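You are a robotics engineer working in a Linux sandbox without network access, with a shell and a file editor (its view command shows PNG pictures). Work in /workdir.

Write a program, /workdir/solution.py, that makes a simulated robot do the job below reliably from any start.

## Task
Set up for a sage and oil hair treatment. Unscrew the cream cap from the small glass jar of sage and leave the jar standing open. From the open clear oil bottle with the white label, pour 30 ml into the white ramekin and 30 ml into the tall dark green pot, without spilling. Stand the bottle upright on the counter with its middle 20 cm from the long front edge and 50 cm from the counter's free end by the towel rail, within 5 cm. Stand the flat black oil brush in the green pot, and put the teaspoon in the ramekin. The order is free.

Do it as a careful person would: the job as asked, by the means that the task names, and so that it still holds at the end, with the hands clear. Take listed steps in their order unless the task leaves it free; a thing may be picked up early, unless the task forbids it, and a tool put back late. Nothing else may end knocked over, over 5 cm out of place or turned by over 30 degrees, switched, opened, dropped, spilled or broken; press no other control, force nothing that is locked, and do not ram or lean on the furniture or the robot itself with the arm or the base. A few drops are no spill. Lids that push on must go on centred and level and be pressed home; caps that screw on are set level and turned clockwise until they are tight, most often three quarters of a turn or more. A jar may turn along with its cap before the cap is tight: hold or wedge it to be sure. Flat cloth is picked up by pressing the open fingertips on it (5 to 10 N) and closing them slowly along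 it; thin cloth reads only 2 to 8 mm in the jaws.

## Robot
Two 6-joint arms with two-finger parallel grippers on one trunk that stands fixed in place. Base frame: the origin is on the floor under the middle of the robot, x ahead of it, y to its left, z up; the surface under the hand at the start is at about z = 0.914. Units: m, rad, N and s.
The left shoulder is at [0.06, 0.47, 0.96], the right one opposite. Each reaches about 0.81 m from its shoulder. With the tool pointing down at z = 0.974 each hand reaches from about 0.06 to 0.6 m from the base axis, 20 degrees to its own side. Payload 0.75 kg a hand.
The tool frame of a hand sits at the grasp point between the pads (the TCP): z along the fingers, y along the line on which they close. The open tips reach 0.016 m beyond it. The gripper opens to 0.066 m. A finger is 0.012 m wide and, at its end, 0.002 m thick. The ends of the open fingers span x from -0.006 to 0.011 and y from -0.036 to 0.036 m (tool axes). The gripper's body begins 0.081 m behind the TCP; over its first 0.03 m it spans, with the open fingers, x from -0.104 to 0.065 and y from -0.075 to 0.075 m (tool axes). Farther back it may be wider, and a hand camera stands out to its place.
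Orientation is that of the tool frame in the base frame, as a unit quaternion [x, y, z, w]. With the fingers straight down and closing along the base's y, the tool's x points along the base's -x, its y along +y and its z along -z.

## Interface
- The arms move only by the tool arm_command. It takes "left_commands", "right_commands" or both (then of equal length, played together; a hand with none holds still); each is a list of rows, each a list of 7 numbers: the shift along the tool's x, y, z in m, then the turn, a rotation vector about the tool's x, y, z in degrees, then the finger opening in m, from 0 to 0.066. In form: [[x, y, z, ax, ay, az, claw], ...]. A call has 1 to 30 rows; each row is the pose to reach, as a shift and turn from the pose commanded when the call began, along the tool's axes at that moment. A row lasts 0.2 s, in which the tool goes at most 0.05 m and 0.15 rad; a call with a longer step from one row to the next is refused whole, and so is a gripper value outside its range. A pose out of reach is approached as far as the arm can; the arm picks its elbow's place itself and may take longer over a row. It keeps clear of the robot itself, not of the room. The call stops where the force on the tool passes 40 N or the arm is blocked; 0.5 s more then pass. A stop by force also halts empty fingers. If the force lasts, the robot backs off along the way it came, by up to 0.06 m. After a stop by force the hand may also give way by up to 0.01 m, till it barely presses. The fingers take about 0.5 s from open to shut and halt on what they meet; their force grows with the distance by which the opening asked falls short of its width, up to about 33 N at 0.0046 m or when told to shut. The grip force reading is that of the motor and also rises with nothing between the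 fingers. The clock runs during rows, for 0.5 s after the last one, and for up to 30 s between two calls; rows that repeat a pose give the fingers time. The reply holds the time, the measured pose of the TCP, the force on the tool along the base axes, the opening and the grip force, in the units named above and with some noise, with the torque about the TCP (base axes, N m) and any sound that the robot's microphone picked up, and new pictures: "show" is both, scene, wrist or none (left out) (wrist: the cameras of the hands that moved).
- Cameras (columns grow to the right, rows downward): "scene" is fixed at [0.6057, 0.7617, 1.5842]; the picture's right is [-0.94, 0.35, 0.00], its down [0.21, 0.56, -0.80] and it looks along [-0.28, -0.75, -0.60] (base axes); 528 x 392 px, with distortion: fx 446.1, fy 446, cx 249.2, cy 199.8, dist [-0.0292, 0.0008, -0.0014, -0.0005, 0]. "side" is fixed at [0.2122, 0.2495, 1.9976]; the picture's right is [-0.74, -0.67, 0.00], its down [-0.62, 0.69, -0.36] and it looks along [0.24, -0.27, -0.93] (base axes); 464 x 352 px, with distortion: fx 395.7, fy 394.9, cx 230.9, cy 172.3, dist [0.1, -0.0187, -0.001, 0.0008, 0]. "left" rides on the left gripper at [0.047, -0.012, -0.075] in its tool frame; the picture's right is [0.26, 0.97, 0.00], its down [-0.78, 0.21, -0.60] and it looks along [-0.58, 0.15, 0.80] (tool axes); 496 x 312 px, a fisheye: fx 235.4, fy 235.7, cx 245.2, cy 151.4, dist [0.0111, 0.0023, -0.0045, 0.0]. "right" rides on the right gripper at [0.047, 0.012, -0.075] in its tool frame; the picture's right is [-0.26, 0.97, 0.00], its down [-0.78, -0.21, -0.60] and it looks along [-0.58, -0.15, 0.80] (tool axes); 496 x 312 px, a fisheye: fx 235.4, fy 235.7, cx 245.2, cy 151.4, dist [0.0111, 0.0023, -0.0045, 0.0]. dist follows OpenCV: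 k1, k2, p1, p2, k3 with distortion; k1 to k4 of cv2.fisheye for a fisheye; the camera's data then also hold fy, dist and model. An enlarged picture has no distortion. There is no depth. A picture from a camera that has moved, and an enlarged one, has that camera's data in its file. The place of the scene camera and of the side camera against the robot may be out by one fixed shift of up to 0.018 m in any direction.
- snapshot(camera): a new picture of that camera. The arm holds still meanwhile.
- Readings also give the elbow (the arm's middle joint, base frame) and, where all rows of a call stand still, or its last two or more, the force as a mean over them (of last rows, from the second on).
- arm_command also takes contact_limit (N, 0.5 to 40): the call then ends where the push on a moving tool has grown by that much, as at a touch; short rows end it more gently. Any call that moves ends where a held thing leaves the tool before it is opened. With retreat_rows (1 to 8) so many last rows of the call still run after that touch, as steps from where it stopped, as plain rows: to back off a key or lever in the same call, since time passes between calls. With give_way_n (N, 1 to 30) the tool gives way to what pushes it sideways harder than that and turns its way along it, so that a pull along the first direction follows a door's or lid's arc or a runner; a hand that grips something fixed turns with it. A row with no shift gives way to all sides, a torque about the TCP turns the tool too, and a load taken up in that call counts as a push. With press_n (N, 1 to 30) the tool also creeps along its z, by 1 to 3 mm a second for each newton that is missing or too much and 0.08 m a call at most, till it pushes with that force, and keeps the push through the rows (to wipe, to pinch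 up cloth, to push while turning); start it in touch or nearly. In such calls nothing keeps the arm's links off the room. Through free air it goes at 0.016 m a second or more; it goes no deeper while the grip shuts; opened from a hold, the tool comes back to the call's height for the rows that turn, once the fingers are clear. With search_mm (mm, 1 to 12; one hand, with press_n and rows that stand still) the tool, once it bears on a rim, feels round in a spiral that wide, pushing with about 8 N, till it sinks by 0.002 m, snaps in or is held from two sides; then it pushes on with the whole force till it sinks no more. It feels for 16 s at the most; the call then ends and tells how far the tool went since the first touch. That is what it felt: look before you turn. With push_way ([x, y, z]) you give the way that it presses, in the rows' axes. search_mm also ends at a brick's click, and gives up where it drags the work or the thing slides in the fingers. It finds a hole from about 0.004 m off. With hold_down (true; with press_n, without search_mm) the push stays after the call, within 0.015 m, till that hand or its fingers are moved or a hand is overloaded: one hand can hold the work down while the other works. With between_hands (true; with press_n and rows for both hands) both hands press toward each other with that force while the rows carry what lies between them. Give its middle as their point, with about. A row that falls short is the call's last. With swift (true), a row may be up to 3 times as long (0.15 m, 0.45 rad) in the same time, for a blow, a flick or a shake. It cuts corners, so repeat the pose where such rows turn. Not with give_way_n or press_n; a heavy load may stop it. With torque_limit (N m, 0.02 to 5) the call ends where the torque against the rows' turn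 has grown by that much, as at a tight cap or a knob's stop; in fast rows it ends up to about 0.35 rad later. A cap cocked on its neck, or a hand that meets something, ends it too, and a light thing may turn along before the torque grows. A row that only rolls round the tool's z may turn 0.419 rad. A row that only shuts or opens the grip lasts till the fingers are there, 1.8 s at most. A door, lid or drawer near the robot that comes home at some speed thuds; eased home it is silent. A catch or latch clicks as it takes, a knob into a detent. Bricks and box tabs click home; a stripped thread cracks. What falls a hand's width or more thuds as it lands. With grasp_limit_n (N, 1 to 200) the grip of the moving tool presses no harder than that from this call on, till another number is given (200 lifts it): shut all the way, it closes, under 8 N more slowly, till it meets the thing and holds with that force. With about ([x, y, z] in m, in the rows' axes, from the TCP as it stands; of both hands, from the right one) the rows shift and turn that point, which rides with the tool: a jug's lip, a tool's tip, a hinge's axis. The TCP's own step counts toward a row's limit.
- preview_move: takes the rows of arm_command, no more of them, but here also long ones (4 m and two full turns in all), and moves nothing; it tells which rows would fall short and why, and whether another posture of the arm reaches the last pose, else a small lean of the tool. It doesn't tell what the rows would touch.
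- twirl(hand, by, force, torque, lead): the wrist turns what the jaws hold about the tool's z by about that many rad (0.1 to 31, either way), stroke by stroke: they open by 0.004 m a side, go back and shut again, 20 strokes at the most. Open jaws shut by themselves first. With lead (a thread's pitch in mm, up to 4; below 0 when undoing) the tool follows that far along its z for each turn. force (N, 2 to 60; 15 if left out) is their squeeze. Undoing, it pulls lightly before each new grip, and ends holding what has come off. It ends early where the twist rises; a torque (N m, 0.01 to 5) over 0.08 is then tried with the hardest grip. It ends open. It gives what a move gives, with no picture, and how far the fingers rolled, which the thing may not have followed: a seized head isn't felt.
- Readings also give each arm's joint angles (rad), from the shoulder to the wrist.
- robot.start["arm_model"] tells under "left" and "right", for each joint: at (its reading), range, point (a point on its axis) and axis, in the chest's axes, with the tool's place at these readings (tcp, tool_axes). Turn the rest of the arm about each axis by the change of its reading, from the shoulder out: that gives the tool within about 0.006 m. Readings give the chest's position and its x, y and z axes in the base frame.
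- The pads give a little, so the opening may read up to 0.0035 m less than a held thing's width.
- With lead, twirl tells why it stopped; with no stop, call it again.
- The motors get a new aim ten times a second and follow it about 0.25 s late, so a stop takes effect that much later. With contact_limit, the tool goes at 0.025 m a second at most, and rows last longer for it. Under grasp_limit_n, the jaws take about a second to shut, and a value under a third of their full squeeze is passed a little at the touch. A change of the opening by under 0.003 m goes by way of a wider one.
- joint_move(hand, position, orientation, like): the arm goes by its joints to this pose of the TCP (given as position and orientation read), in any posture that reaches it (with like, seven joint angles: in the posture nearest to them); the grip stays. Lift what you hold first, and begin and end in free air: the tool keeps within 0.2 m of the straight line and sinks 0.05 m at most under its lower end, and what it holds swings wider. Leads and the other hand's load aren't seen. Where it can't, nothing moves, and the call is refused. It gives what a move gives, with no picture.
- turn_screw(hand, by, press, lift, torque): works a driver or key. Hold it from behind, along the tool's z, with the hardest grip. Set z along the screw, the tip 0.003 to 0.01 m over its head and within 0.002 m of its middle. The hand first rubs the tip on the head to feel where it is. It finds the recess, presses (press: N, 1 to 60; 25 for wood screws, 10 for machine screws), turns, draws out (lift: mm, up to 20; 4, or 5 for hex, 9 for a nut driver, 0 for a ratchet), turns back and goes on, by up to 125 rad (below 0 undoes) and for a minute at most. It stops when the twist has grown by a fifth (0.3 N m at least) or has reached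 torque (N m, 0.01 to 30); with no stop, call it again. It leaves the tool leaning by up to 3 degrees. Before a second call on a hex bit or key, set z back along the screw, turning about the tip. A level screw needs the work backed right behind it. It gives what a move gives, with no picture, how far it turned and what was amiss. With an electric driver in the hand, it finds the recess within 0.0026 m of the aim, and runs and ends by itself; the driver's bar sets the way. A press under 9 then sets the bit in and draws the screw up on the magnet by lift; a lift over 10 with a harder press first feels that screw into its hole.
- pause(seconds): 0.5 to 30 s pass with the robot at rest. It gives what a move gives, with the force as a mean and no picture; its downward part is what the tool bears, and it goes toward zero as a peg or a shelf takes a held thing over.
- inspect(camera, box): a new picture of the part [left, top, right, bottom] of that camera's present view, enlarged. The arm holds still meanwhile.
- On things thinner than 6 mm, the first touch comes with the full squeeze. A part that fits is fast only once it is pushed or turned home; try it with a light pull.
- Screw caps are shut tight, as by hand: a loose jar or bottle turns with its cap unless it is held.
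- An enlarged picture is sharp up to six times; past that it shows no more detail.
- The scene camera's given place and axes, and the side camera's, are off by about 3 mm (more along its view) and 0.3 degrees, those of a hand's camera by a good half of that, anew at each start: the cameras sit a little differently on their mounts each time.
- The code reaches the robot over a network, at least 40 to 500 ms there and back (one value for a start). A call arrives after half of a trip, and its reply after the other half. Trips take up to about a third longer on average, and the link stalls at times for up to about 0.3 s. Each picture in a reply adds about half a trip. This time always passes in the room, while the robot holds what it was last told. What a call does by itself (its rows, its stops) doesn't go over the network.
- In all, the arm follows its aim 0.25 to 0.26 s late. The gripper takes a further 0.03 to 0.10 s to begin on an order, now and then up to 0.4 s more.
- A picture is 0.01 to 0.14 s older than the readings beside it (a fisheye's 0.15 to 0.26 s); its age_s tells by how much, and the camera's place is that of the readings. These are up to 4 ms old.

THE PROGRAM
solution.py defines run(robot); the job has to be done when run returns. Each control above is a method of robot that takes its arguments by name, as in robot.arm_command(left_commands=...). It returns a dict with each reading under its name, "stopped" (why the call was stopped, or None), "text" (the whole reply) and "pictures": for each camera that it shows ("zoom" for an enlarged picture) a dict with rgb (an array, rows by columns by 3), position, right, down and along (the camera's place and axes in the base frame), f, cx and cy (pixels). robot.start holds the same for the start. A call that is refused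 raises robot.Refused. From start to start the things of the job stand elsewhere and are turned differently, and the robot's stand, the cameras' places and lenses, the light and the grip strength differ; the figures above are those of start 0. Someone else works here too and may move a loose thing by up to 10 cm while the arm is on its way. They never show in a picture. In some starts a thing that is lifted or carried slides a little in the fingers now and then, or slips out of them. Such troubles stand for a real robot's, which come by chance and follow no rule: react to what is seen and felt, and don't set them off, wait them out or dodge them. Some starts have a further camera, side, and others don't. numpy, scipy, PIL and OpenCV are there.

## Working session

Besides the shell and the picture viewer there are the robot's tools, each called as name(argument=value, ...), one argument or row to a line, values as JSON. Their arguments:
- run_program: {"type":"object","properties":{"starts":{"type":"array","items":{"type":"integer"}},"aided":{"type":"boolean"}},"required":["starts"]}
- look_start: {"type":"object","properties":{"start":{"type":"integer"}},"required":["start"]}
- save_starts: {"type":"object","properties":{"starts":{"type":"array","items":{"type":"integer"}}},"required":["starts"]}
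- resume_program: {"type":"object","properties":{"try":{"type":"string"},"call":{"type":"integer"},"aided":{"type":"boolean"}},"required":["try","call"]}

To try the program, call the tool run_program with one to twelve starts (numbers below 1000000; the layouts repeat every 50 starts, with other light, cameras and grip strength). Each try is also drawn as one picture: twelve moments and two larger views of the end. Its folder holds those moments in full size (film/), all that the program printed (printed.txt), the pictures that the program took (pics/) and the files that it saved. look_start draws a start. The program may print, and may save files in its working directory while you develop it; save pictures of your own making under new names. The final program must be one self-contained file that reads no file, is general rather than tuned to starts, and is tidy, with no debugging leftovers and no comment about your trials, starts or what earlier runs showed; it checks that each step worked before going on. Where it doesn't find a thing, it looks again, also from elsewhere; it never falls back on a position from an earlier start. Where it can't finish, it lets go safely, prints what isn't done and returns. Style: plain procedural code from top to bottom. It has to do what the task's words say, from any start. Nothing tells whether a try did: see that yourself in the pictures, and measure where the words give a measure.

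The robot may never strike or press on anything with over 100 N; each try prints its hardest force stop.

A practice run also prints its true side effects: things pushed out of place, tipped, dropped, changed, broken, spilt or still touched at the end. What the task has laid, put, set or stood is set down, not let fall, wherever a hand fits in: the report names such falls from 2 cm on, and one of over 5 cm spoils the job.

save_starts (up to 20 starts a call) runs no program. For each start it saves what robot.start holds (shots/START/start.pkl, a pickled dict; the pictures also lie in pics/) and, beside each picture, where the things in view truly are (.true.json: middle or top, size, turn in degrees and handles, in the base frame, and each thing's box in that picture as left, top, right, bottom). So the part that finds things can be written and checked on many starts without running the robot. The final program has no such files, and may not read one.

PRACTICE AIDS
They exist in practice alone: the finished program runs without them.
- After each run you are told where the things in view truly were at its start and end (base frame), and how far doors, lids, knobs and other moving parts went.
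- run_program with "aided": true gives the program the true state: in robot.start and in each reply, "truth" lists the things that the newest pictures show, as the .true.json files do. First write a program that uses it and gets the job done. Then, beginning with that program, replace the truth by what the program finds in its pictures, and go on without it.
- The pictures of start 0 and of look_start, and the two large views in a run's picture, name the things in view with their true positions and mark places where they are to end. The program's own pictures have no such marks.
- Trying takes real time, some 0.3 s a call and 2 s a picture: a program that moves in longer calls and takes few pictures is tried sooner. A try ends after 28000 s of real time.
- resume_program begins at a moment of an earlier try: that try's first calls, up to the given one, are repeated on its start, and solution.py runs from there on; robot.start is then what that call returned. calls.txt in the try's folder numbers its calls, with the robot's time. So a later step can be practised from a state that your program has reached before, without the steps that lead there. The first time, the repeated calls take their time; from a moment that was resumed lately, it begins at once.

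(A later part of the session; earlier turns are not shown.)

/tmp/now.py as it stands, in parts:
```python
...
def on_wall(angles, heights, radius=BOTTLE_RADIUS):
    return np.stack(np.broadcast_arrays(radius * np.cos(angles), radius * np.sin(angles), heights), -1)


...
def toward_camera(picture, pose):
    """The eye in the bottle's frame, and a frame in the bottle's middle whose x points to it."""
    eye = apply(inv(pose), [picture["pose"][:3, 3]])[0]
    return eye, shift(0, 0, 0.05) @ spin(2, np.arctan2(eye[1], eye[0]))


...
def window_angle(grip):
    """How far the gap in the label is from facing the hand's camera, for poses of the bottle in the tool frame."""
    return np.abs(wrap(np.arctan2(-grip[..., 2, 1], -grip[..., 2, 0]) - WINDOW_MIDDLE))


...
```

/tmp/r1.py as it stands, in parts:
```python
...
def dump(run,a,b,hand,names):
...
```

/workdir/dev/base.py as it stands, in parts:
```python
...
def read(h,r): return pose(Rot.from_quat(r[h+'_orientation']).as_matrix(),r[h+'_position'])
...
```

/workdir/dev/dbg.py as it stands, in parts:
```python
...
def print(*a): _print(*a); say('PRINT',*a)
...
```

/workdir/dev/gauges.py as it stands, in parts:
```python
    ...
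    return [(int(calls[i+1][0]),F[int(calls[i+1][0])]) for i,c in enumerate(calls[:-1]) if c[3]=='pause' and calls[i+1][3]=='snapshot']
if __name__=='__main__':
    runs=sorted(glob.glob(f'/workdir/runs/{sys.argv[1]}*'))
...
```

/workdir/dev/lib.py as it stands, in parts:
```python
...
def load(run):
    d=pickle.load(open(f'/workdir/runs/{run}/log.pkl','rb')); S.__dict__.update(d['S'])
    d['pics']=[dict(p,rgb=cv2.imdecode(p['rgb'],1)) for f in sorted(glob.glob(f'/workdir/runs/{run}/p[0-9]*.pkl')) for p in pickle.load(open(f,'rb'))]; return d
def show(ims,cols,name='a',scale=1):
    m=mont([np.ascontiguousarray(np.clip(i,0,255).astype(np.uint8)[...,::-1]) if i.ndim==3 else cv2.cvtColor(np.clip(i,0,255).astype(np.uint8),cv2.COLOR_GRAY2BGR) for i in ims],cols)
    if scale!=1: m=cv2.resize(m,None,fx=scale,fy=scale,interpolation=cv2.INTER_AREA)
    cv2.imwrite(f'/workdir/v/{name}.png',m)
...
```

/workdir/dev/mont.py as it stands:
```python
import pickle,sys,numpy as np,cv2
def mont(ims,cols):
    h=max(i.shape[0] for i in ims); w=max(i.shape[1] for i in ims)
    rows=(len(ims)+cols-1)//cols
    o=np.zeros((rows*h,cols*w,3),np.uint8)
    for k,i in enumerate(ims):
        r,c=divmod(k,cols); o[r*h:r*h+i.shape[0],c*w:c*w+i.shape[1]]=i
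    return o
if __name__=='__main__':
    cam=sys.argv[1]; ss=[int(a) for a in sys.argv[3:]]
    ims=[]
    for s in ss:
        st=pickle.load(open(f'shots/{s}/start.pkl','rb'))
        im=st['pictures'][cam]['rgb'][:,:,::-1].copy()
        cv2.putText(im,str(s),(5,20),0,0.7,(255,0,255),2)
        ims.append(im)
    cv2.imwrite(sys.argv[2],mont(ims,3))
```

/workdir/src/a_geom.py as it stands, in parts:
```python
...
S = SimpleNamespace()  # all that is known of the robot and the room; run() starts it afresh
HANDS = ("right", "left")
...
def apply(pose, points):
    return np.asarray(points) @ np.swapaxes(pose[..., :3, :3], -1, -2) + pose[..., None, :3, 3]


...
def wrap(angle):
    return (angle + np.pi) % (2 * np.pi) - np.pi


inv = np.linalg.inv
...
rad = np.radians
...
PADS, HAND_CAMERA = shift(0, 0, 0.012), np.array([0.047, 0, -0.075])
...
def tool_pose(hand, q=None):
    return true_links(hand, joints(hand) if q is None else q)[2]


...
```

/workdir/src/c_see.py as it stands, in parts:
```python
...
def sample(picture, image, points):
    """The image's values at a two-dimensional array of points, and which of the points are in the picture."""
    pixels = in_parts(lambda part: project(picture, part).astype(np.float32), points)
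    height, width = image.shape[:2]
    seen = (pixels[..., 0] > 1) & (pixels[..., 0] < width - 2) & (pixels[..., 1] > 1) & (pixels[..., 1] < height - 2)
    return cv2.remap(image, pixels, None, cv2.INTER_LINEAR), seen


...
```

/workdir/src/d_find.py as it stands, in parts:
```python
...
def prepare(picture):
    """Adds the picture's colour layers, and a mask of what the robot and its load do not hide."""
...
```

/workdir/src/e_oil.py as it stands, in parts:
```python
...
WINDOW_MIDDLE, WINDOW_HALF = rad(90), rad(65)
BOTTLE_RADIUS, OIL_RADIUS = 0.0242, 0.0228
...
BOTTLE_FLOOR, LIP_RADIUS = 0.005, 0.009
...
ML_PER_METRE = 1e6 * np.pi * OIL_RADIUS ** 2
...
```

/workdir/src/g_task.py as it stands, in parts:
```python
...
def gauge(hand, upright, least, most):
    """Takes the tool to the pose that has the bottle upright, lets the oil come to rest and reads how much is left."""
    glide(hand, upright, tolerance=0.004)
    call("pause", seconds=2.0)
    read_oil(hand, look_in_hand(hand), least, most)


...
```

```bash
cd /workdir && grep -E "LEVEL|TIP|POURED|=====|in_hand.*bottle|fingers|reach|PRINT" runs/031_start616/trace.txt | cut -c1-200 | sed -n 1,90p
```

```text
[0 p-1 t0] ===== survey the counter
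[36 p19 t73] ===== pour 30 ml into the ramekin
[41 p22 t84] reach right [[29, 3, 128, -54, -26, 39], [33, 12, 114, -56, -21, 44]]
[47 p23 t94] fingers right 0 0.0427 z 0.0483 F [-13.5  -7.6   2.8]
[50 p24 t96] in_hand right bottle d[4.0, 0.2, 5.4] r[-1.2, -1.4, -2.3] gap 0.0427 true[4, 2, 6] yaw1 tilt2/1
[55 p27 t108] in_hand right bottle d[-0.3, -0.5, -0.2] r[-0.2, -0.1, -1.1] gap 0.0427 true[4, 0, 4] yaw-0 tilt0/2
[57 p29 t108] reach right [[71, 12, 118, -94, 60, 127], [71, 16, 120, -97, 60, 134]]
[72 p29 t123] fingers right 0.066 0.0658 z 0.0408 F [1.6 2.8 4.7]
[78 p32 t133] reach right [[40, -10, 145, -44, -26, 31], [44, 0, 132, -39, -23, 29]]
[86 p33 t144] fingers right 0 0.0428 z 0.0488 F [-6.1 -7.4  0.7]
[89 p34 t147] in_hand right bottle d[1.6, 2.6, 6.3] r[0.1, -0.5, -2.0] gap 0.0428 true[4, 4, 7] yaw4 tilt1/0
[94 p37 t152] in_hand right bottle d[0.5, 0.5, 0.2] r[-0.1, -0.2, -0.3] gap 0.0428 true[2, 5, 4] yaw5 tilt1/1
[96 p39 t152] reach right [[41, 21, 93, -95, -28, 80], [44, 32, 85, -66, -31, 146]]
[99 p40 t158] in_hand right bottle d[-0.0, 0.0, 0.0] r[0.0, -0.0, 0.0] gap 0.0428 true[3, 3, 5] yaw5 tilt0/2
[99 p40 t158] LEVEL 0.078 0.0632 0.0938 window 67.5
[104 p41 t162] in_hand right bottle d[-0.0, 0.0, 0.0] r[0.0, -0.0, 0.0] gap 0.0428 true[3, 4, 7] yaw4 tilt11/12
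[110 p43 t174] TIP right 18.6 84.75 84.83 1.8 miss 2.54 [ 43.9  33.   84.7 -67.5 -31.4  55.5]
[114 p44 t179] in_hand right bottle d[-0.0, -0.0, -0.0] r[0.0, 0.0, -0.0] gap 0.0428 true[2, 4, 5] yaw4 tilt0/2
[114 p44 t179] LEVEL 0.0686 0.0576 0.0746 window 67.5
[114 p44 t179] POURED ramekin want 18.6 got 15.2 sum 15.2 left 103.9 e -0.24
[119 p45 t183] in_hand right bottle d[0.3, -0.4, -0.2] r[-0.0, 0.1, 0.1] gap 0.0428 true[1, 3, 6] yaw5 tilt11/12
[125 p47 t195] TIP right 9.46 85.56 85.61 1.8 miss 1.55 [ 43.8  32.9  84.8 -66.4 -31.9  54. ]
[129 p48 t200] in_hand right bottle d[0.0, -0.0, 0.0] r[-0.0, 0.0, 0.0] gap 0.0428 true[2, 4, 4] yaw4 tilt1/2
[129 p48 t200] LEVEL 0.0633 0.0545 0.0693 window 67.7
[129 p48 t200] POURED ramekin want 9.5 got 8.7 sum 23.9 left 95.3 e -0.32
[132 p49 t203] in_hand right bottle d[0.0, 0.4, -1.3] r[-0.0, -0.2, 0.1] gap 0.0428 true[2, 3, 6] yaw5 tilt11/12
[138 p51 t216] TIP right 4.25 85.81 85.62 3.4 miss 1.25 [ 43.7  32.8  85.6 -66.1 -32.1  53.6]
[142 p52 t221] in_hand right bottle d[0.1, -0.3, 1.5] r[0.0, -0.0, -0.2] gap 0.0428 true[2, 4, 4] yaw4 tilt0/1
[142 p52 t221] LEVEL 0.0605 0.0525 0.0645 window 67.5
[142 p52 t221] POURED ramekin want 4.2 got 4.7 sum 28.6 left 90.6 e -0.28
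[142 p52 t221] ===== pour 30 ml into the pot
[147 p55 t228] in_hand right bottle d[-0.3, -0.4, -0.2] r[0.1, 0.0, -0.1] gap 0.0428 true[5, 2, 4] yaw4 tilt1/1
[149 p57 t228] reach right [[62, 34, 62, -72, 47, 81], [59, 45, 57, -101, 44, 9]]
[152 p58 t234] in_hand right bottle d[0.1, 0.4, -0.3] r[0.0, -0.2, 0.2] gap 0.0428 true[5, 1, 3] yaw4 tilt0/2
[152 p58 t234] LEVEL 0.0604 0.0568 0.0641 window 67.6
[155 p59 t237] in_hand right bottle d[-0.9, -0.5, -0.1] r[-0.1, 0.6, -0.2] gap 0.0428 true[5, 1, 5] yaw4 tilt17/18
[161 p61 t249] TIP right 18.6 89.10 89.12 2 miss 0.438 [  59.2   45.3   57.2 -101.3   44.   105. ]
[165 p62 t255] in_hand right bottle d[0.8, 0.2, 0.2] r[0.1, -0.4, -0.0] gap 0.0428 true[5, 2, 5] yaw4 tilt1/1
[165 p62 t255] LEVEL 0.0498 0.0404 0.057 window 67.3
[165 p62 t255] POURED pot want 18.6 got 17.3 sum 17.3 left 73.1 e -0.38
[173 p63 t262] in_hand right bottle d[0.0, 0.0, -0.0] r[0.0, 0.0, 0.0] gap 0.0428 true[5, 1, 5] yaw5 tilt16/18
[177 p65 t269] TIP right 8.19 89.86 0.00 SHIFTED miss 1.64 [  59.1   45.7   56.9 -100.9   43.4  104.8]
[180 p66 t274] in_hand right bottle d[2.2, 0.6, -3.1] r[-1.1, 1.7, -5.0] gap 0.0421 true[5, 2, 5] yaw4 tilt2/6
[180 p66 t274] LEVEL 0.0499 0.0399 0.0516 window 62.5
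[180 p66 t274] POURED pot want 8.2 got -0.1 sum 17.2 left 73.3 e -0.38
[184 p67 t278] in_hand right bottle d[-2.1, -0.5, 0.6] r[-0.6, 1.3, -0.3] gap 0.0421 true[4, 1, 4] yaw5 tilt19/22
[190 p72 t281] in_hand right bottle d[1.1, -0.3, -0.0] r[-0.1, -0.5, 0.4] gap 0.0421 true[5, 2, 4] yaw4 tilt1/2
[192 p74 t281] reach right [[62, 38, 55, -64, 50, 72], [59, 48, 48, -81, 43, -15]]
[196 p75 t288] in_hand right bottle d[-0.0, 0.0, 0.0] r[-0.0, -0.0, -0.0] gap 0.0421 true[6, 2, 4] yaw4 tilt0/3
[196 p75 t288] LEVEL 0.0498 0.0462 0.0535 window 62.7
[199 p76 t291] in_hand right bottle d[-1.5, -0.3, 0.9] r[-0.4, 0.9, -0.7] gap 0.0421 true[5, 2, 5] yaw3 tilt12/14
[205 p78 t303] TIP right 8.28 89.87 90.04 1.5 miss 3.27 [ 58.7  47.1  48.3 -81.6  43.   84.4]
[209 p79 t308] in_hand right bottle d[1.0, -0.3, -1.0] r[0.2, -0.6, 0.7] gap 0.0421 true[6, 1, 4] yaw4 tilt1/2
[209 p79 t308] LEVEL 0.0461 0.0371 0.0506 window 62.8
[209 p79 t308] POURED pot want 8.3 got 6.0 sum 23.2 left 67.2 e -0.66
[212 p80 t310] in_hand right bottle d[-1.2, -0.4, 2.2] r[-0.3, 0.8, -0.6] gap 0.0422 true[5, 1, 5] yaw4 tilt12/14
[218 p82 t324] TIP right 4.69 90.27 90.09 3.1 miss 5.02 [ 58.8  47.3  47.1 -82.1  42.7  84. ]
[221 p83 t328] in_hand right bottle d[1.3, 0.6, -2.5] r[0.2, -0.6, 0.7] gap 0.042 true[5, 1, 5] yaw4 tilt1/3
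[221 p83 t328] LEVEL 0.0431 0.0355 0.0474 window 62.8
[221 p83 t328] POURED pot want 4.7 got 4.9 sum 28.1 left 62.3 e -0.64
[229 p84 t335] in_hand right bottle d[-1.2, 0.1, -0.2] r[-0.1, 0.8, -0.7] gap 0.042 true[4, 1, 6] yaw4 tilt12/14
[233 p86 t343] TIP right 1.77 90.20 0.00 SHIFTED miss 4.89 [ 58.5  47.8  48.5 -81.5  43.4  85.5]
[237 p87 t348] in_hand right bottle d[3.6, 1.1, -0.3] r[0.3, -0.7, -0.2] gap 0.0413 true[6, 1, 5] yaw4 tilt0/2
[237 p87 t348] LEVEL 0.0432 0.0372 0.045 window 61.9
[237 p87 t348] POURED pot want 1.8 got -0.0 sum 28.0 left 62.3 e -0.64
[240 p88 t351] in_hand right bottle d[-0.0, -0.0, 0.0] r[0.0, -0.0, 0.0] gap 0.0413 true[5, 0, 4] yaw4 tilt12/14
[246 p90 t365] TIP right 1.79 90.20 90.05 3.6 miss 6.56 [ 58.8  46.9  48.5 -82.5  42.9  85. ]
[250 p91 t370] in_hand right bottle d[-0.0, -0.0, -0.0] r[-0.0, -0.0, 0.0] gap 0.0414 true[5, 1, 4] yaw5 tilt0/2
[250 p91 t370] LEVEL 0.0433 0.0349 0.0444 window 61.9
[250 p91 t370] POURED pot want 1.8 got -0.2 sum 27.8 left 62.5 e -0.98
[253 p92 t372] in_hand right bottle d[-0.8, 0.2, -0.2] r[0.0, 0.4, -0.7] gap 0.0414 true[5, 1, 3] yaw4 tilt12/14
[259 p94 t388] TIP right 1.9 90.55 90.33 4.8 miss 6.94 [ 58.8  47.1  48.6 -82.2  42.9  85.2]
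[267 p95 t397] in_hand right bottle d[1.0, 0.1, 0.3] r[0.3, -0.6, 0.5] gap 0.0414 true[5, 2, 5] yaw4 tilt1/3
[267 p95 t397] LEVEL 0.0405 0.0345 0.0445 window 61.6
[267 p95 t397] POURED pot want 1.9 got 4.5 sum 32.3 left 58.0 e -0.64
[267 p95 t397] ===== stand the bottle at its place
[272 p98 t403] in_hand right bottle d[-0.1, -0.1, -0.1] r[0.1, 0.3, -0.5] gap 0.0414 true[4, -3, 4] yaw4 tilt1/2
[274 p100 t403] reach right [[54, 33, 78, -73, 76, 110], [54, 36, 80, -74, 75, 114]]
[285 p100 t414] fingers right 0.066 0.0661 z 0.0424 F [0.1 1.5 4.4]
[289 p102 t422] ===== put the teaspoon in the ramekin
[295 p105 t434] reach right [[60, 37, 51, 9, 72, 147], [62, 44, 45, 9, 71, 149]]
[312 p106 t452] fingers right 0 0.0073 z 0.0193 F [-1.3 -4.8  6.1]
[324 p112 t472] reach right [[50, 47, 39, -39, 48, -156], [50, 47, 48, -45, 41, -148]]
[333 p112 t483] fingers right 0.03 0.0302 z 0.0769 F [ 5.2  8.2 -5.4]
[338 p114 t494] ===== unscrew the jar's cap
[343 p117 t499] reach right [[18, 4, 87, -6, 64, 4], [18, 11, 85, -5, 60, 4]]
[351 p118 t510] fingers right 0 0.0421 z 0.0926 F [4.4 1.7 8.1]
[359 p124 t517] reach right [[55, 8, 88, -1, 59, -5], [55, 9, 93, -1, 54, -6]]
[371 p124 t531] fingers right 0.066 0.0659 z 0.0888 F [2.  1.7 5.3]
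[380 p129 t544] reach left [[-87, 41, 90, -75, -73, 44], [-79, 42, 81, -73, -65, 51]]
```

```bash
cd /workdir && sed -n '/^def by_neck/,/^def sight_cost/p' src/f_look.py | head -150; grep -n "^def " src/f_look.py; cat dev/lib.py
```

```text
14:def heading(hand, point):
18:def overlook(hand):
31:def park(hand):
36:def map_tiles(camera):
46:def overlook_with_both(tiles):
57:def survey():
77:def track(name, pictures):
94:def lose(name):
99:def check_place(name, pictures=()):
105:def look_over():
117:def close_ups(pose):
123:def look_down_on(pose):
142:def counter_spots():
146:def search(name):
163:def need(name):
168:def look_again():
179:def look_at(name, hand):
195:def see_bottle(picture, credit=0.0):
212:def sight_cost(grips):
218:def see_bristles(hand, picture):
243:def see_held_bottle(picture, expected):
260:def look_in_hand(hand):
# offline access to the library and to logged runs
import sys,pickle,json,os,glob,numpy as np,cv2
sys.path.insert(0,'/workdir/dev')
from mont import mont
for f in sorted(glob.glob('/workdir/src/[a-y]_*.py')): exec(compile(open(f).read(),f,'exec'))
def load(run):
    d=pickle.load(open(f'/workdir/runs/{run}/log.pkl','rb')); S.__dict__.update(d['S'])
    d['pics']=[dict(p,rgb=cv2.imdecode(p['rgb'],1)) for f in sorted(glob.glob(f'/workdir/runs/{run}/p[0-9]*.pkl')) for p in pickle.load(open(f,'rb'))]; return d
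def show(ims,cols,name='a',scale=1):
    m=mont([np.ascontiguousarray(np.clip(i,0,255).astype(np.uint8)[...,::-1]) if i.ndim==3 else cv2.cvtColor(np.clip(i,0,255).astype(np.uint8),cv2.COLOR_GRAY2BGR) for i in ims],cols)
    if scale!=1: m=cv2.resize(m,None,fx=scale,fy=scale,interpolation=cv2.INTER_AREA)
    cv2.imwrite(f'/workdir/v/{name}.png',m)
def draw(im,pic,pts,col=(255,0,255),k=1):
    for u in project(pic,np.asarray(pts)).reshape(-1,2):
        if np.isfinite(u).all() and abs(u).max()<5000: cv2.circle(im,tuple(int(v) for v in np.round(((u+.5)*k-.5)*16)),8,col,-1,cv2.LINE_AA,4)
np.set_printoptions(precision=4,suppress=True,linewidth=170)
TN={'jar':'sage jar','bottle':'coconut oil bottle','ramekin':'oil dish','pot':'brush pot','brush':'oil brush','spoon':'teaspoon','cap':'spice jar lid'}
SHOTS=sorted(int(n) for n in os.listdir('/workdir/shots'))
def shot(n):
    st=pickle.load(open(f'/workdir/shots/{n}/start.pkl','rb')); T={}; B={}
    for c in ('side','scene'):
        th=json.load(open(f'/workdir/shots/{n}/pics/000_{c}.true.json'))['things']; T.update({t['name']:t for t in th}); B[c]={t['name']:t['box'] for t in th if 'box' in t}
    P={c:dict(p,camera=c,pose=camera_pose(p)) for c,p in st['pictures'].items()}
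    return st,T,B,P
def ring(r,z,n=24):
    a=np.arange(n)*2*np.pi/n; return np.c_[r*np.cos(a),r*np.sin(a),np.full(n,z)]
def fix_shift(T,B,P):
    'moves the fixed cameras so that the true boxes fit'
    for c in B:
        def res(x):
            out=[]
            for k in ('jar','bottle','ramekin','pot','cap'):
                if TN[k] in B[c]:
                    t=T[TN[k]]; sx,sy,sz=np.array(t['size'])/2
                    pts=apply(shift(t['centre'])@spin(2,rad(t['yaw'])),np.array(combos([-sx,sx],[-sy,sy],[-sz,sz])).T)
                    u=project(dict(P[c],pose=shift(x)@P[c]['pose']),pts); b=np.array(B[c][TN[k]])
                    out+=list((u.min(0)+u.max(0))/2-(b[:2]+b[2:])/2)
            return np.r_[out,x/.01]
        x=least_squares(res,np.zeros(3),x_scale=.01,loss='soft_l1').x; P[c]['pose']=shift(x)@P[c]['pose']
def layouts():
    f='/workdir/dev/layouts.pkl'
    if not os.path.exists(f):
        L=[]
        for n in range(50):
            st,T,B,P=shot(n); e=T['counter front']['top']
            L.append(dict(edge=e[0]-.135,end=e[1]+.78,place={k:np.r_[T[TN[k]]['centre'][:2],rad(T[TN[k]]['yaw'])] for k in TN if k!='cap'}))
        pickle.dump(L,open(f,'wb'))
    return pickle.load(open(f,'rb'))
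def restore(d,i):
    'state of the program at picture i, and the prepared picture'
    p=dict(d['pics'][i]); S.__dict__.update(p['S']); return prepare(p)
def lean_of(d,i,hand):
    'S.held after picture i (from the next picture)'
    return d['pics'][i+1]['S']['held'][hand][1]
```

```bash
cd /workdir && sed -n '175,300p' src/f_look.py; grep -n "def by_neck" -A6 src/*.py; grep -n "^def fit(" -A62 src/d_find.py; grep -n "^def sample" -A14 src/*.py;  grep -n "^def prepare" -A34 src/*.py
```

```text
            if not search(name):
                S.place[name] = S.lost[name]


def look_at(name, hand):
    """Measures the place of the thing in front of the hand anew."""
    picture = hand_picture(hand)
    if name == "bottle":
        if not see_bottle(picture):
            check_place(name)
            if not see_bottle(picture, 0.1):
                lose(name)
        return
    pose, quality, share = refit(name, [picture], S.place[name])
    if quality > CLEAR[name] + 0.15 and share > 0.3:
        S.place[name] = pose
    else:
        check_place(name, [picture])


def see_bottle(picture, credit=0.0):
    """Measures the standing bottle and its label in a picture from its side. Tells whether it is there.

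    A fit that agrees with the known place may be poorer by the credit.
    """
    spread = [0.004, 0.001, 0.002, 0, 0, rad(5)]
    rough, outline_shows = find_shoulder(picture, S.place["bottle"])
    pose = turn_to_label(picture, fit_bottle(picture, turn_to_label(picture, rough), spread)[0])
    starts = [pose] + [shift(rough[:3, 3] - pose[:3, 3] + z * UP) @ pose for z in (-0.003, 0.003)]
    pose, quality = max((fit_bottle(picture, start, spread) for start in starts), key=lambda pair: pair[1])
    if quality + credit * (norm((pose - S.place["bottle"])[:2, 3]) < 0.01) < max(0.83, 1.55 - outline_shows):
        return False
    pose[2, 3] = COUNTER
    S.place["bottle"], S.label_known = pose, True
    return True


def sight_cost(grips):
    """How badly the hand's camera sees the bristles, for poses of the brush in the tool frame."""
    ray = apply(grips, [(BRUSH_END, 0, 0.005)])[..., 0, :] - HAND_CAMERA
    return np.interp(np.degrees(np.arctan2(-ray[..., 0], ray[..., 2])), [0, 52, 56, 62, 72, 75, 80], [30, 12, 2, 0, 0, 12, 30])


def see_bristles(hand, picture):
    """Finds how the held brush has swung and slid, by the step from its dark head to its pale bristles.

    Tells whether they show.
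    """
    def at(image, x, y):
        return sample(picture, image, apply(tool_pose(hand) @ grips, np.c_[x, open_side * y, np.full(len(x), 0.005)]))[0]

    grip, light = S.held[hand][1], np.log(picture["even"][..., 1] + 0.03)
    open_side = -np.sign((inv(grip) @ picture["mount"])[1, 3])
    swing, skew, slide = combos(rad(np.arange(-30, 60, 0.5)), rad(np.arange(-2, 2.1, 0.5)), np.arange(-4, 5) * 0.003)
    grips = PADS @ spin(1, swing) @ spin(2, skew) @ inv(PADS) @ grip @ shift(slide, 0, 0)
    x, y = combos([0.003, 0.01, 0.018], np.linspace(0, 0.014, 5))
    colour = at(picture["colours"], BRISTLES_START + x, y)
    step = np.clip((at(light, BRISTLES_START + x, y) - at(light, BRISTLES_START - x, y)) / 0.7, -1, 1)
    clearness = (step * colour[..., SOLID] * ramp(colour[..., GREEN], 1, 0.5)).mean(1)
    x, y = np.array([(0.01, 0.0055), (0.03, 0.0055), (0.05, 0.018), (0.06, 0.018), (0.07, 0.018), (0.09, 0.018)]).T
    side = np.tanh(np.abs(at(light, x, y + 0.0015) - at(light, x, y - 0.0015)) / 0.5).mean(1)
    best = (clearness + 0.3 * side - 0.02 * ((slide / 0.005) ** 2 + (skew / rad(1.5)) ** 2) - 0.15 * np.abs(swing)).argmax()
    seen = clearness[best] > (0.5 if abs(swing[best]) < rad(2) else 0.6)
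    if seen:
        S.held[hand] = ("brush", grips[best])
    return seen


def see_held_bottle(picture, expected):
    """The pose of the bottle in the picture of the hand that holds it, where it may have slid down, and how well it fits."""
    pose, quality, miss = fit_label(picture, expected, expected)
    if quality > 0.8 and miss < 0.0003:
        return expected, quality
    quality += 0.02
    for slide in (0, 0.02, 0.04):
        if slide == 0 or quality < 0.85:
            slid = expected @ shift(0, 0, -slide)
            rough = fit_bottle(picture, slid, [0.003, 0.001, 0.007, rad(0.3), rad(2.5), rad(4)])[0]
            fine, share, _ = fit_label(picture, rough, slid)
            if share - 3 * slide > quality:
                pose, quality = fine, share - 3 * slide
    closer, share, _ = fit_label(picture, pose, pose)
    return closer if share > quality + 0.02 else pose, quality


def look_in_hand(hand):
    """Measures how the held thing sits in the fingers."""
    check_grip(hand)
    picture = hand_picture(hand)
    name, grip = S.held[hand]
    tool = tool_pose(hand)
    pose, quality = tool @ grip, 0
    if name == "bottle" and by_neck(grip):
        views = [(view, pose) for view in close_ups(pose)]
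        change, quality, _ = fit(name, views, np.array([0.003, 0.002, 0.007, rad(2), rad(10), 0]), inv(grip) @ PADS)
        pose, quality = pose @ change, quality + 0.15
    elif name == "bottle":
        pose, quality = see_held_bottle(picture, pose)
    elif name == "spoon":
        spread = np.array([0.004, 0.0015, 0.001, 0, rad(4), rad(0.7)])
        change, quality, _ = fit(name, [(picture, pose)], spread, inv(grip) @ PADS, stay=0.1)
        pose = pose @ change
    elif name == "brush" and sight_cost(grip) < 20:
        see_bristles(hand, picture)
    if quality > 0.65:
        S.held[hand] = (name, inv(tool) @ pose)
    return picture
src/b_move.py:153:def by_neck(grips):
src/b_move.py-154-    return (inv(grips) @ PADS)[..., 2, 3] > NECK - 0.015
src/b_move.py-155-
src/b_move.py-156-
src/b_move.py-157-def check_grip(hand):
src/b_move.py-158-    """Gives up the step if the jaws tell that the load has slipped out, or the bottle down to its neck."""
src/b_move.py-159-    if hand in S.held:
214:def fit(name, views, spread, frame=np.eye(4), edges=outline, stay=0.0):
215-    """Shifts and turns the thing, by about `spread` along the frame's axes, until its outline lies on edges.
216-
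217-    Each view is a picture and the thing's expected pose in it. Gives the change of the pose in the thing's own
218-    frame, the share of the outline that shows as an edge and the share of it that is in view. The pose only
219-    changes if that puts a share of more than `stay` on edges.
220-    """
221-    prepared = []
222-    for picture, pose in views:
223-        eye = apply(inv(pose), [picture["pose"][:3, 3]])[0]
224-        points, normals, colours = edges(name, eye)
225-        mask = open_view(picture, name, pose[:3, 3])
226-        pixel = norm(points - eye, axis=1) / picture["f"]
227-        local = dict(picture, pose=inv(pose) @ picture["pose"])
228-        free, seen = sample(local, mask, points[None])
229-        keep = (seen & (free > 0.9))[0]
230-        if keep.sum() > 5:
231-            prepared.append((local, points[keep], normals[keep], colours[keep], pixel[keep], keep.mean()))
232-    if not prepared:
233-        return np.eye(4), 0.0, 0.0
234-    weights = np.array([share / (np.median(pixel) + 0.0007) for *_, pixel, share in prepared])
235-
236-    def support(changes, reach):
237-        shares = []
238-        for local, points, normals, colours, pixel, _ in prepared:
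239-            step = normals * np.maximum(1.3 * pixel, reach)[:, None]
240-            inner, outer = [project(local, apply(changes, points + way * step)).astype(np.float32) for way in (-1, 1)]
241-            jump = cv2.remap(local["plain"], inner, None, 1) - cv2.remap(local["plain"], outer, None, 1)
242-            right = np.take_along_axis(cv2.remap(local["colours"], inner, None, 1), colours[None, :, None], -1)[..., 0]
243-            shares.append((np.tanh(norm(jump, axis=-1) / 0.3) * (0.2 + 0.8 * right)).mean(1))
244-        return weights @ shares / weights.sum()
245-
246-    random = np.random.default_rng(0)
247-    mean, scatter = np.zeros(6), np.eye(6)
248-    for count, reach in ((1500, 0.003), (500, 0.002), (300, 0.0014), (300, 0.001), (300, 0.0007), (300, 0.0005), (300, 0.0004)):
249-        trials = random.multivariate_normal(mean, scatter, count)
250-        x = trials * spread
251-        changes = frame @ shift(x[:, :3]) @ spin(2, x[:, 5]) @ spin(1, x[:, 4]) @ spin(0, x[:, 3]) @ inv(frame)
252-        scores = support(changes, reach)
253-        best = np.argsort(0.004 * (trials ** 2 * (spread > 0)).sum(1) - scores)[:20]
254-        mean, scatter = trials[best].mean(0), 1.5 * np.cov(trials[best].T) + 0.05 * scatter
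255-    unchanged, in_view = support(np.eye(4)[None], reach)[0], max(share for *_, share in prepared)
256-    if unchanged + stay > scores[best[0]]:
257-        return np.eye(4), unchanged, in_view
258-    return changes[best[0]], scores[best[0]], in_view
259-
260-
261-def refit(name, pictures, pose):
262-    """The pose of a thing on the counter that is close to this one, how well it fits and how much of it shows."""
263-    spread = np.array([0.004, 0.004, 0, 0, 0, rad(3) * (name in FLAT)])
264-    change, quality, share = fit(name, [(picture, pose) for picture in pictures], spread)
265-    return pose @ change, quality, share
266-
267-
268-def find(name, pictures, near=None, least=0.0):
269-    """The thing's pose on the counter, or None if the pictures do not show it clearly and better than `least`."""
270-    best, found = 0, None
271-    for pose, score in candidates(name, pictures, near):
272-        pose, quality, share = refit(name, pictures, pose)
273-        if quality > max(CLEAR[name], least) and share > 0.3 and quality + score / 2 > best:
274-            best, found = quality + score / 2, pose
275-    return found
276-
src/c_see.py:35:def sample(picture, image, points):
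src/c_see.py-36-    """The image's values at a two-dimensional array of points, and which of the points are in the picture."""
src/c_see.py-37-    pixels = in_parts(lambda part: project(picture, part).astype(np.float32), points)
src/c_see.py-38-    height, width = image.shape[:2]
src/c_see.py-39-    seen = (pixels[..., 0] > 1) & (pixels[..., 0] < width - 2) & (pixels[..., 1] > 1) & (pixels[..., 1] < height - 2)
src/c_see.py-40-    return cv2.remap(image, pixels, None, cv2.INTER_LINEAR), seen
src/c_see.py-41-
src/c_see.py-42-
src/c_see.py-43-def pixel_size(picture, points):
src/c_see.py-44-    """The length on a level surface that one pixel covers at these points."""
src/c_see.py-45-    def size(part):
src/c_see.py-46-        ray = part - picture["pose"][:3, 3]
src/c_see.py-47-        return (ray ** 2).sum(-1) / picture["f"] / np.maximum(-ray[..., 2], 1e-3)
src/c_see.py-48-
src/c_see.py-49-    return in_parts(size, points)
src/d_find.py:130:def prepare(picture):
src/d_find.py-131-    """Adds the picture's colour layers, and a mask of what the robot and its load do not hide."""
src/d_find.py-132-    picture["colours"], picture["plain"] = colour_layers(picture)
src/d_find.py-133-    mask = np.ones(picture["rgb"].shape[:2], np.float32)
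src/d_find.py-134-    for hand in HANDS:
src/d_find.py-135-        gap, tool = S.reply[hand + "_finger_gap"], tool_pose(hand)
src/d_find.py-136-        if picture["camera"] != hand:
src/d_find.py-137-            centres, radii = arm_balls(hand, joints(hand), gap)
src/d_find.py-138-            upper = apply(true_links(hand, joints(hand))[0], UPPER_ARM_BALLS[:, :3])
src/d_find.py-139-            paint_balls(mask, picture, np.r_[np.c_[centres, radii + 0.004], np.c_[upper, UPPER_ARM_BALLS[:, 3]]])
src/d_find.py-140-            continue
src/d_find.py-141-        for side in (-1, 1):
src/d_find.py-142-            corners = [(x, side * (gap / 2 + y), z) for xs, ys, z in FINGER for x in xs for y in ys]
src/d_find.py-143-            pixels = project(dict(picture, pose=picture["mount"]), np.linspace(corners, corners[::-1], 5).reshape(-1, 3))
src/d_find.py-144-            cv2.fillConvexPoly(mask, cv2.convexHull(pixels.astype(np.int32)), 0)
src/d_find.py-145-        mask[shrink(picture["rgb"].max(-1) < 8, 3)] = 0
src/d_find.py-146-    picture["free"], picture["wood"] = mask, picture["colours"][..., SOLID] < 0.5
src/d_find.py-147-    picture["held"] = {name: tool_pose(hand) @ pose for hand, (name, pose) in S.held.items()}
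src/d_find.py-148-    return picture
src/d_find.py-149-
src/d_find.py-150-
src/d_find.py-151-FINGER = [((-0.008, 0.008), (-0.001, 0.004), 0.018), ((-0.033, 0.02), (-0.001, 0.03), -0.045),
src/d_find.py-152-          ((-0.04, 0.0), (0.0, 0.045), -0.05)]
src/d_find.py-153-
src/d_find.py-154-
src/d_find.py-155-def open_view(picture, name, where=None):
src/d_find.py-156-    """The mask of what neither the robot nor the other things hide; those behind `where` do not count."""
src/d_find.py-157-    mask, eye = picture["free"].copy(), picture["pose"][:3, 3]
src/d_find.py-158-    for other, pose in {**S.place, **picture["held"]}.items():
src/d_find.py-159-        if other != name:
src/d_find.py-160-            balls = placed_balls(other, pose)
src/d_find.py-161-            if where is not None:
src/d_find.py-162-                balls = balls[norm(balls[:, :3] - eye, axis=1) < norm(where - eye)]
src/d_find.py-163-            paint_balls(mask, picture, balls)
src/d_find.py-164-    return mask
```

```bash
cd /workdir && ls dev; ls runs | cut -c1-3 | uniq -c | tr '\n' ' '; du -sh runs; df -h . | tail -1
```

```text
a1.py
a2.py
a3.py
a4.py
b4.py
base.py
common.py
crops.py
dbg.py
dips.py
dump.py
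e1.py
e2.py
e3.py
ed.py
ends.py
exp_pour.py
exp_press.py
exp_survey.py
fake.py
final_027.py
final_030.py
flow.py
gauges.py
groups.py
hov.pkl
hov.py
hv.py
judge.py
jumps.py
layouts.pkl
lev.pkl
lib.py
loc.py
lv10.py
lv11.py
lv4.py
lv5.py
lv6.py
lv7.py
lv8.py
lv9.py
m.py
margins.py
mem.py
memwatch.sh
mk.sh
mklev.py
mkside.py
mont.py
only_brush.py
pics.py
pl.sh
plan.py
plan2.py
resume.py
sb.py
sb2.py
side.py
slips.py
spg.py
src_bak1
src_bak10
src_bak11
src_bak2
src_bak3
src_bak4
src_bak5
src_bak6
src_bak7
src_bak8
src_bak9
st2.py
strips.pkl
survey_check.py
t1.py
t2.py
t_find.py
tab.py
tf.sh
tipgap.py
tips.py
variants.py
      1 004       2 006       3 007       2 008       2 009       4 010      12 011      10 012       6 013       6 014       6 015       6 016       7 017       7 018       7 019       1 020       7 021       7 022       7 023       8 024       8 025       1 026      12 027       8 028       8 029      12 030       4 031 12G	runs
/dev/vda        252G   16G   66G  19% /
```

```bash
cd /workdir && cat > dev/lv12.py <<'EOF'
# collects the gauge pictures of all recent debug runs
exec(open('/workdir/dev/lib.py').read())
out=[]
for run in sorted(os.listdir('/workdir/runs')):
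    if run<'023' or not os.path.exists(f'/workdir/runs/{run}/log.pkl'): continue
    P=[p for f in sorted(glob.glob(f'/workdir/runs/{run}/p[0-9]*.pkl')) for p in pickle.load(open(f,'rb'))]
    d=pickle.load(open(f'/workdir/runs/{run}/log.pkl','rb'))
    for i,p in enumerate(P[:-1]):
        if 'gauge' in p['why'] and p['camera'] in HANDS:
            out.append(dict(run=run,p=p,after=P[i+1]['S'],base={k:d['S'][k] for k in('edge','end')}))
pickle.dump(out,open('/tmp/gauge.pkl','wb'))
R={}
for g in out:
    h=g['p']['camera']; held=g['after']['held'].get(h,g['p']['S']['held'][h]); grip=held[1]
    R.setdefault(g['run'],[]).append(((inv(grip)@PADS)[2,3]*1e3,np.degrees(window_angle(grip)),g['after']['oil'] or 0,np.degrees(g['after']['tilt_error']),(inv(grip)@g['p']['mount'])[2,3]*1e3))
for r,v in R.items():
    v=np.array(v); print(r,'n',len(v),'pads z %.0f..%.0f cam z %.0f..%.0f win %.0f..%.0f e %.1f..%.1f'%(v[:,0].min(),v[:,0].max(),v[:,4].min(),v[:,4].max(),v[:,1].min(),v[:,1].max(),v[:,3].min(),v[:,3].max()),v[:,2].round().astype(int).tolist())
EOF
python3 dev/lv12.py; grep -n "PADS =\|NECK =\|NECK,\|HAND_CAMERA =" src/*.py | head; sed -n 157,175p src/b_move.py
```

```text
024_start375 n 11 pads z 44..61 cam z 28..35 win 79..81 e -0.6..0.0 [120, 105, 97, 94, 93, 90, 90, 69, 69, 63, 60]
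024_start376 n 9 pads z 43..44 cam z 30..32 win 68..69 e -0.8..0.2 [121, 102, 94, 91, 91, 79, 71, 65, 63]
024_start377 n 9 pads z 43..44 cam z 29..32 win 69..70 e -0.5..0.1 [121, 102, 94, 91, 91, 74, 66, 65, 62]
024_start378 n 8 pads z 38..42 cam z 26..27 win 74..84 e -0.2..0.0 [119, 102, 94, 90, 90, 74, 65, 61]
024_start383 n 10 pads z 42..43 cam z 31..32 win 70..71 e -0.6..0.1 [120, 104, 96, 89, 89, 73, 65, 61, 61, 60]
024_start389 n 8 pads z 48..49 cam z 34..35 win 68..68 e -0.2..0.2 [120, 102, 93, 92, 92, 76, 67, 63]
024_start393 n 8 pads z 45..46 cam z 33..35 win 60..68 e -0.1..0.1 [121, 103, 96, 92, 93, 74, 67, 63]
024_start398 n 8 pads z 45..48 cam z 37..45 win 70..74 e 0.0..0.2 [120, 101, 94, 91, 92, 72, 66, 62]
025_start405 n 9 pads z 40..41 cam z 27..31 win 69..72 e -0.1..0.2 [119, 100, 93, 90, 90, 70, 63, 63, 60]
025_start411 n 7 pads z 35..40 cam z 25..43 win 69..74 e -0.1..0.4 [119, 100, 92, 92, 90, 90, 61]
025_start422 n 8 pads z 40..43 cam z 30..36 win 63..67 e -0.3..0.3 [120, 101, 94, 89, 89, 78, 67, 56]
025_start432 n 8 pads z 58..63 cam z 50..52 win 63..70 e -0.9..0.4 [121, 101, 92, 92, 80, 71, 68, 63]
025_start437 n 7 pads z 41..41 cam z 31..32 win 49..49 e 0.0..0.4 [119, 99, 90, 90, 72, 65, 61]
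025_start443 n 9 pads z 40..42 cam z 30..31 win 59..81 e -0.5..0.0 [120, 104, 97, 93, 91, 91, 70, 64, 61]
025_start448 n 9 pads z 37..42 cam z 24..26 win 74..80 e -0.2..0.4 [120, 99, 92, 89, 89, 73, 67, 62, 60]
025_start449 n 9 pads z 40..41 cam z 27..29 win 79..79 e -0.4..0.0 [121, 103, 94, 92, 91, 75, 67, 64, 61]
028_start500 n 10 pads z 40..46 cam z 29..31 win 59..62 e -0.0..0.1 [120, 101, 100, 93, 90, 90, 72, 71, 65, 61]
028_start502 n 8 pads z 44..44 cam z 31..32 win 50..51 e 0.0..0.3 [120, 102, 94, 89, 90, 74, 66, 61]
028_start510 n 9 pads z 42..43 cam z 29..30 win 90..91 e -0.2..0.0 [120, 102, 95, 90, 90, 73, 66, 62, 59]
028_start514 n 8 pads z 40..42 cam z 26..29 win 69..70 e -0.7..0.0 [120, 104, 97, 94, 91, 91, 66, 61]
028_start531 n 10 pads z 59..61 cam z 47..49 win 73..75 e -1.2..0.1 [121, 102, 94, 91, 92, 77, 68, 67, 68, 63]
028_start534 n 9 pads z 38..42 cam z 27..31 win 69..73 e -0.2..0.1 [120, 103, 95, 91, 90, 73, 65, 62, 58]
028_start535 n 8 pads z 48..49 cam z 37..38 win 68..68 e -0.0..0.4 [121, 98, 92, 92, 75, 67, 64, 63]
028_start536 n 8 pads z 39..40 cam z 28..28 win 78..78 e 0.0..0.2 [120, 101, 93, 90, 90, 73, 64, 60]
029_start538 n 10 pads z 38..40 cam z 24..26 win 31..31 e -0.1..0.0 [120, 120, 111, 99, 93, 90, 89, 71, 64, 60]
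029_start540 n 9 pads z 38..42 cam z 25..26 win 73..74 e -0.3..0.2 [119, 102, 90, 90, 75, 66, 62, 62, 60]
029_start541 n 11 pads z 69..70 cam z 56..62 win 71..73 e -0.8..0.2 [121, 101, 94, 94, 90, 89, 77, 68, 62, 61, 59]
029_start542 n 10 pads z 40..41 cam z 29..29 win 82..83 e -0.2..0.3 [119, 100, 93, 88, 89, 73, 64, 61, 61, 59]
029_start544 n 7 pads z 43..44 cam z 31..32 win 50..51 e 0.0..0.3 [121, 101, 92, 91, 74, 67, 62]
029_start545 n 8 pads z 40..44 cam z 28..32 win 68..70 e -0.1..0.0 [120, 102, 95, 91, 92, 73, 65, 62]
029_start546 n 8 pads z 40..41 cam z 28..31 win 19..60 e 0.0..0.4 [119, 97, 90, 90, 73, 65, 61, 60]
029_start547 n 10 pads z 40..42 cam z 29..35 win 69..71 e -0.9..0.2 [119, 99, 92, 89, 88, 80, 68, 61, 61, 57]
031_start604 n 12 pads z 38..42 cam z 27..30 win 57..62 e -0.7..0.0 [0, 120, 102, 95, 95, 92, 89, 89, 72, 66, 61, 61]
031_start609 n 9 pads z 40..41 cam z 28..30 win 67..71 e -0.4..0.1 [120, 100, 94, 91, 90, 74, 66, 63, 60]
031_start616 n 13 pads z 37..39 cam z 25..34 win 62..68 e -1.0..0.0 [119, 104, 95, 91, 90, 73, 73, 73, 67, 62, 62, 63, 58]
031_start619 n 9 pads z 41..42 cam z 30..32 win 65..68 e -0.5..0.3 [120, 100, 92, 90, 90, 75, 68, 63, 61]
src/a_geom.py:84:PADS, HAND_CAMERA = shift(0, 0, 0.012), np.array([0.047, 0, -0.075])
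src/d_find.py:6:LABEL_FOOT, BAND_FOOT, LABEL_TOP, NECK, BOTTLE_TOP = 0.019, 0.0798, 0.0847, 0.131, 0.14
def check_grip(hand):
    """Gives up the step if the jaws tell that the load has slipped out, or the bottle down to its neck."""
    if hand in S.held:
        name, grip = S.held[hand]
        gap = S.reply[hand + "_finger_gap"]
        if gap < 0.35 * WIDTH[name] - 0.0012:
            S.lost[name] = tool_pose(hand) @ S.held.pop(hand)[1]
            raise GiveUp(f"the {name} slipped out of the fingers")
        if name == "bottle" and gap < 0.75 * WIDTH[name] and not by_neck(grip):
            S.held[hand] = (name, grip @ shift(0, 0, (inv(grip) @ PADS)[2, 3] - NECK))
            raise GiveUp("the bottle slid down to its neck")
```

```bash
cd /workdir && cat > dev/lv13.py <<'EOF'
exec(open('/workdir/dev/lib.py').read())
G=pickle.load(open('/tmp/gauge.pkl','rb'))
def setup(g):
    p=dict(g['p'],rgb=cv2.imdecode(g['p']['rgb'],1)); S.__dict__.update(p['S']); S.__dict__.update(g['base']); h=p['camera']
    S.held=g['after']['held'] if h in g['after']['held'] else S.held
    prepare(p); return p,tool_pose(h)@S.held[h][1]
def strip(p,pose,levels=()):
    eye=toward_camera(p,pose)[0]; ang=np.arctan2(eye[1],eye[0])+rad(np.arange(-60,61,1.0)); z=np.arange(0.09,0.015,-0.00025)
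    foot=apply(pose,on_wall(ang,0.0,OIL_RADIUS))
    near=on_wall(ang,z[:,None]+(pose[2,3]-foot[:,2])/pose[2,2],OIL_RADIUS)
    im=np.clip(sample(p,p['rgb'],apply(pose,near))[0]*1.3,0,255).astype(np.uint8).copy()
    win=np.abs(wrap(ang-WINDOW_MIDDLE))<WINDOW_HALF-rad(5); im[-3:,win]=255
    for l,c in levels:
        y=int((0.09-l)/0.00025); im[y:y+1,:12]=c; im[y:y+1,-12:]=c; im[y:y+1,~win]=c
    y=int((0.09-eye[2])/0.00025); im[y:y+2,:5]=(0,255,255)
    return im
if __name__=='__main__':
    rows=[]
    for r in sys.argv[1:]:
        ims=[]
        for g in G:
            if g['run'].endswith(r):
                p,pose=setup(g); oil=g['after']['oil'] or 0
                im=strip(p,pose,[(BOTTLE_FLOOR+oil/ML_PER_METRE,(255,0,255))]); cv2.putText(im,f"{r} {oil:.0f}",(2,290),0,.55,(255,255,255),2); ims.append(im)
        rows+=ims+[np.zeros_like(im)]*(13-len(ims))
    show(rows,13)
EOF
python3 dev/lv13.py 432 531 541 398
```

```text
(no output)
```

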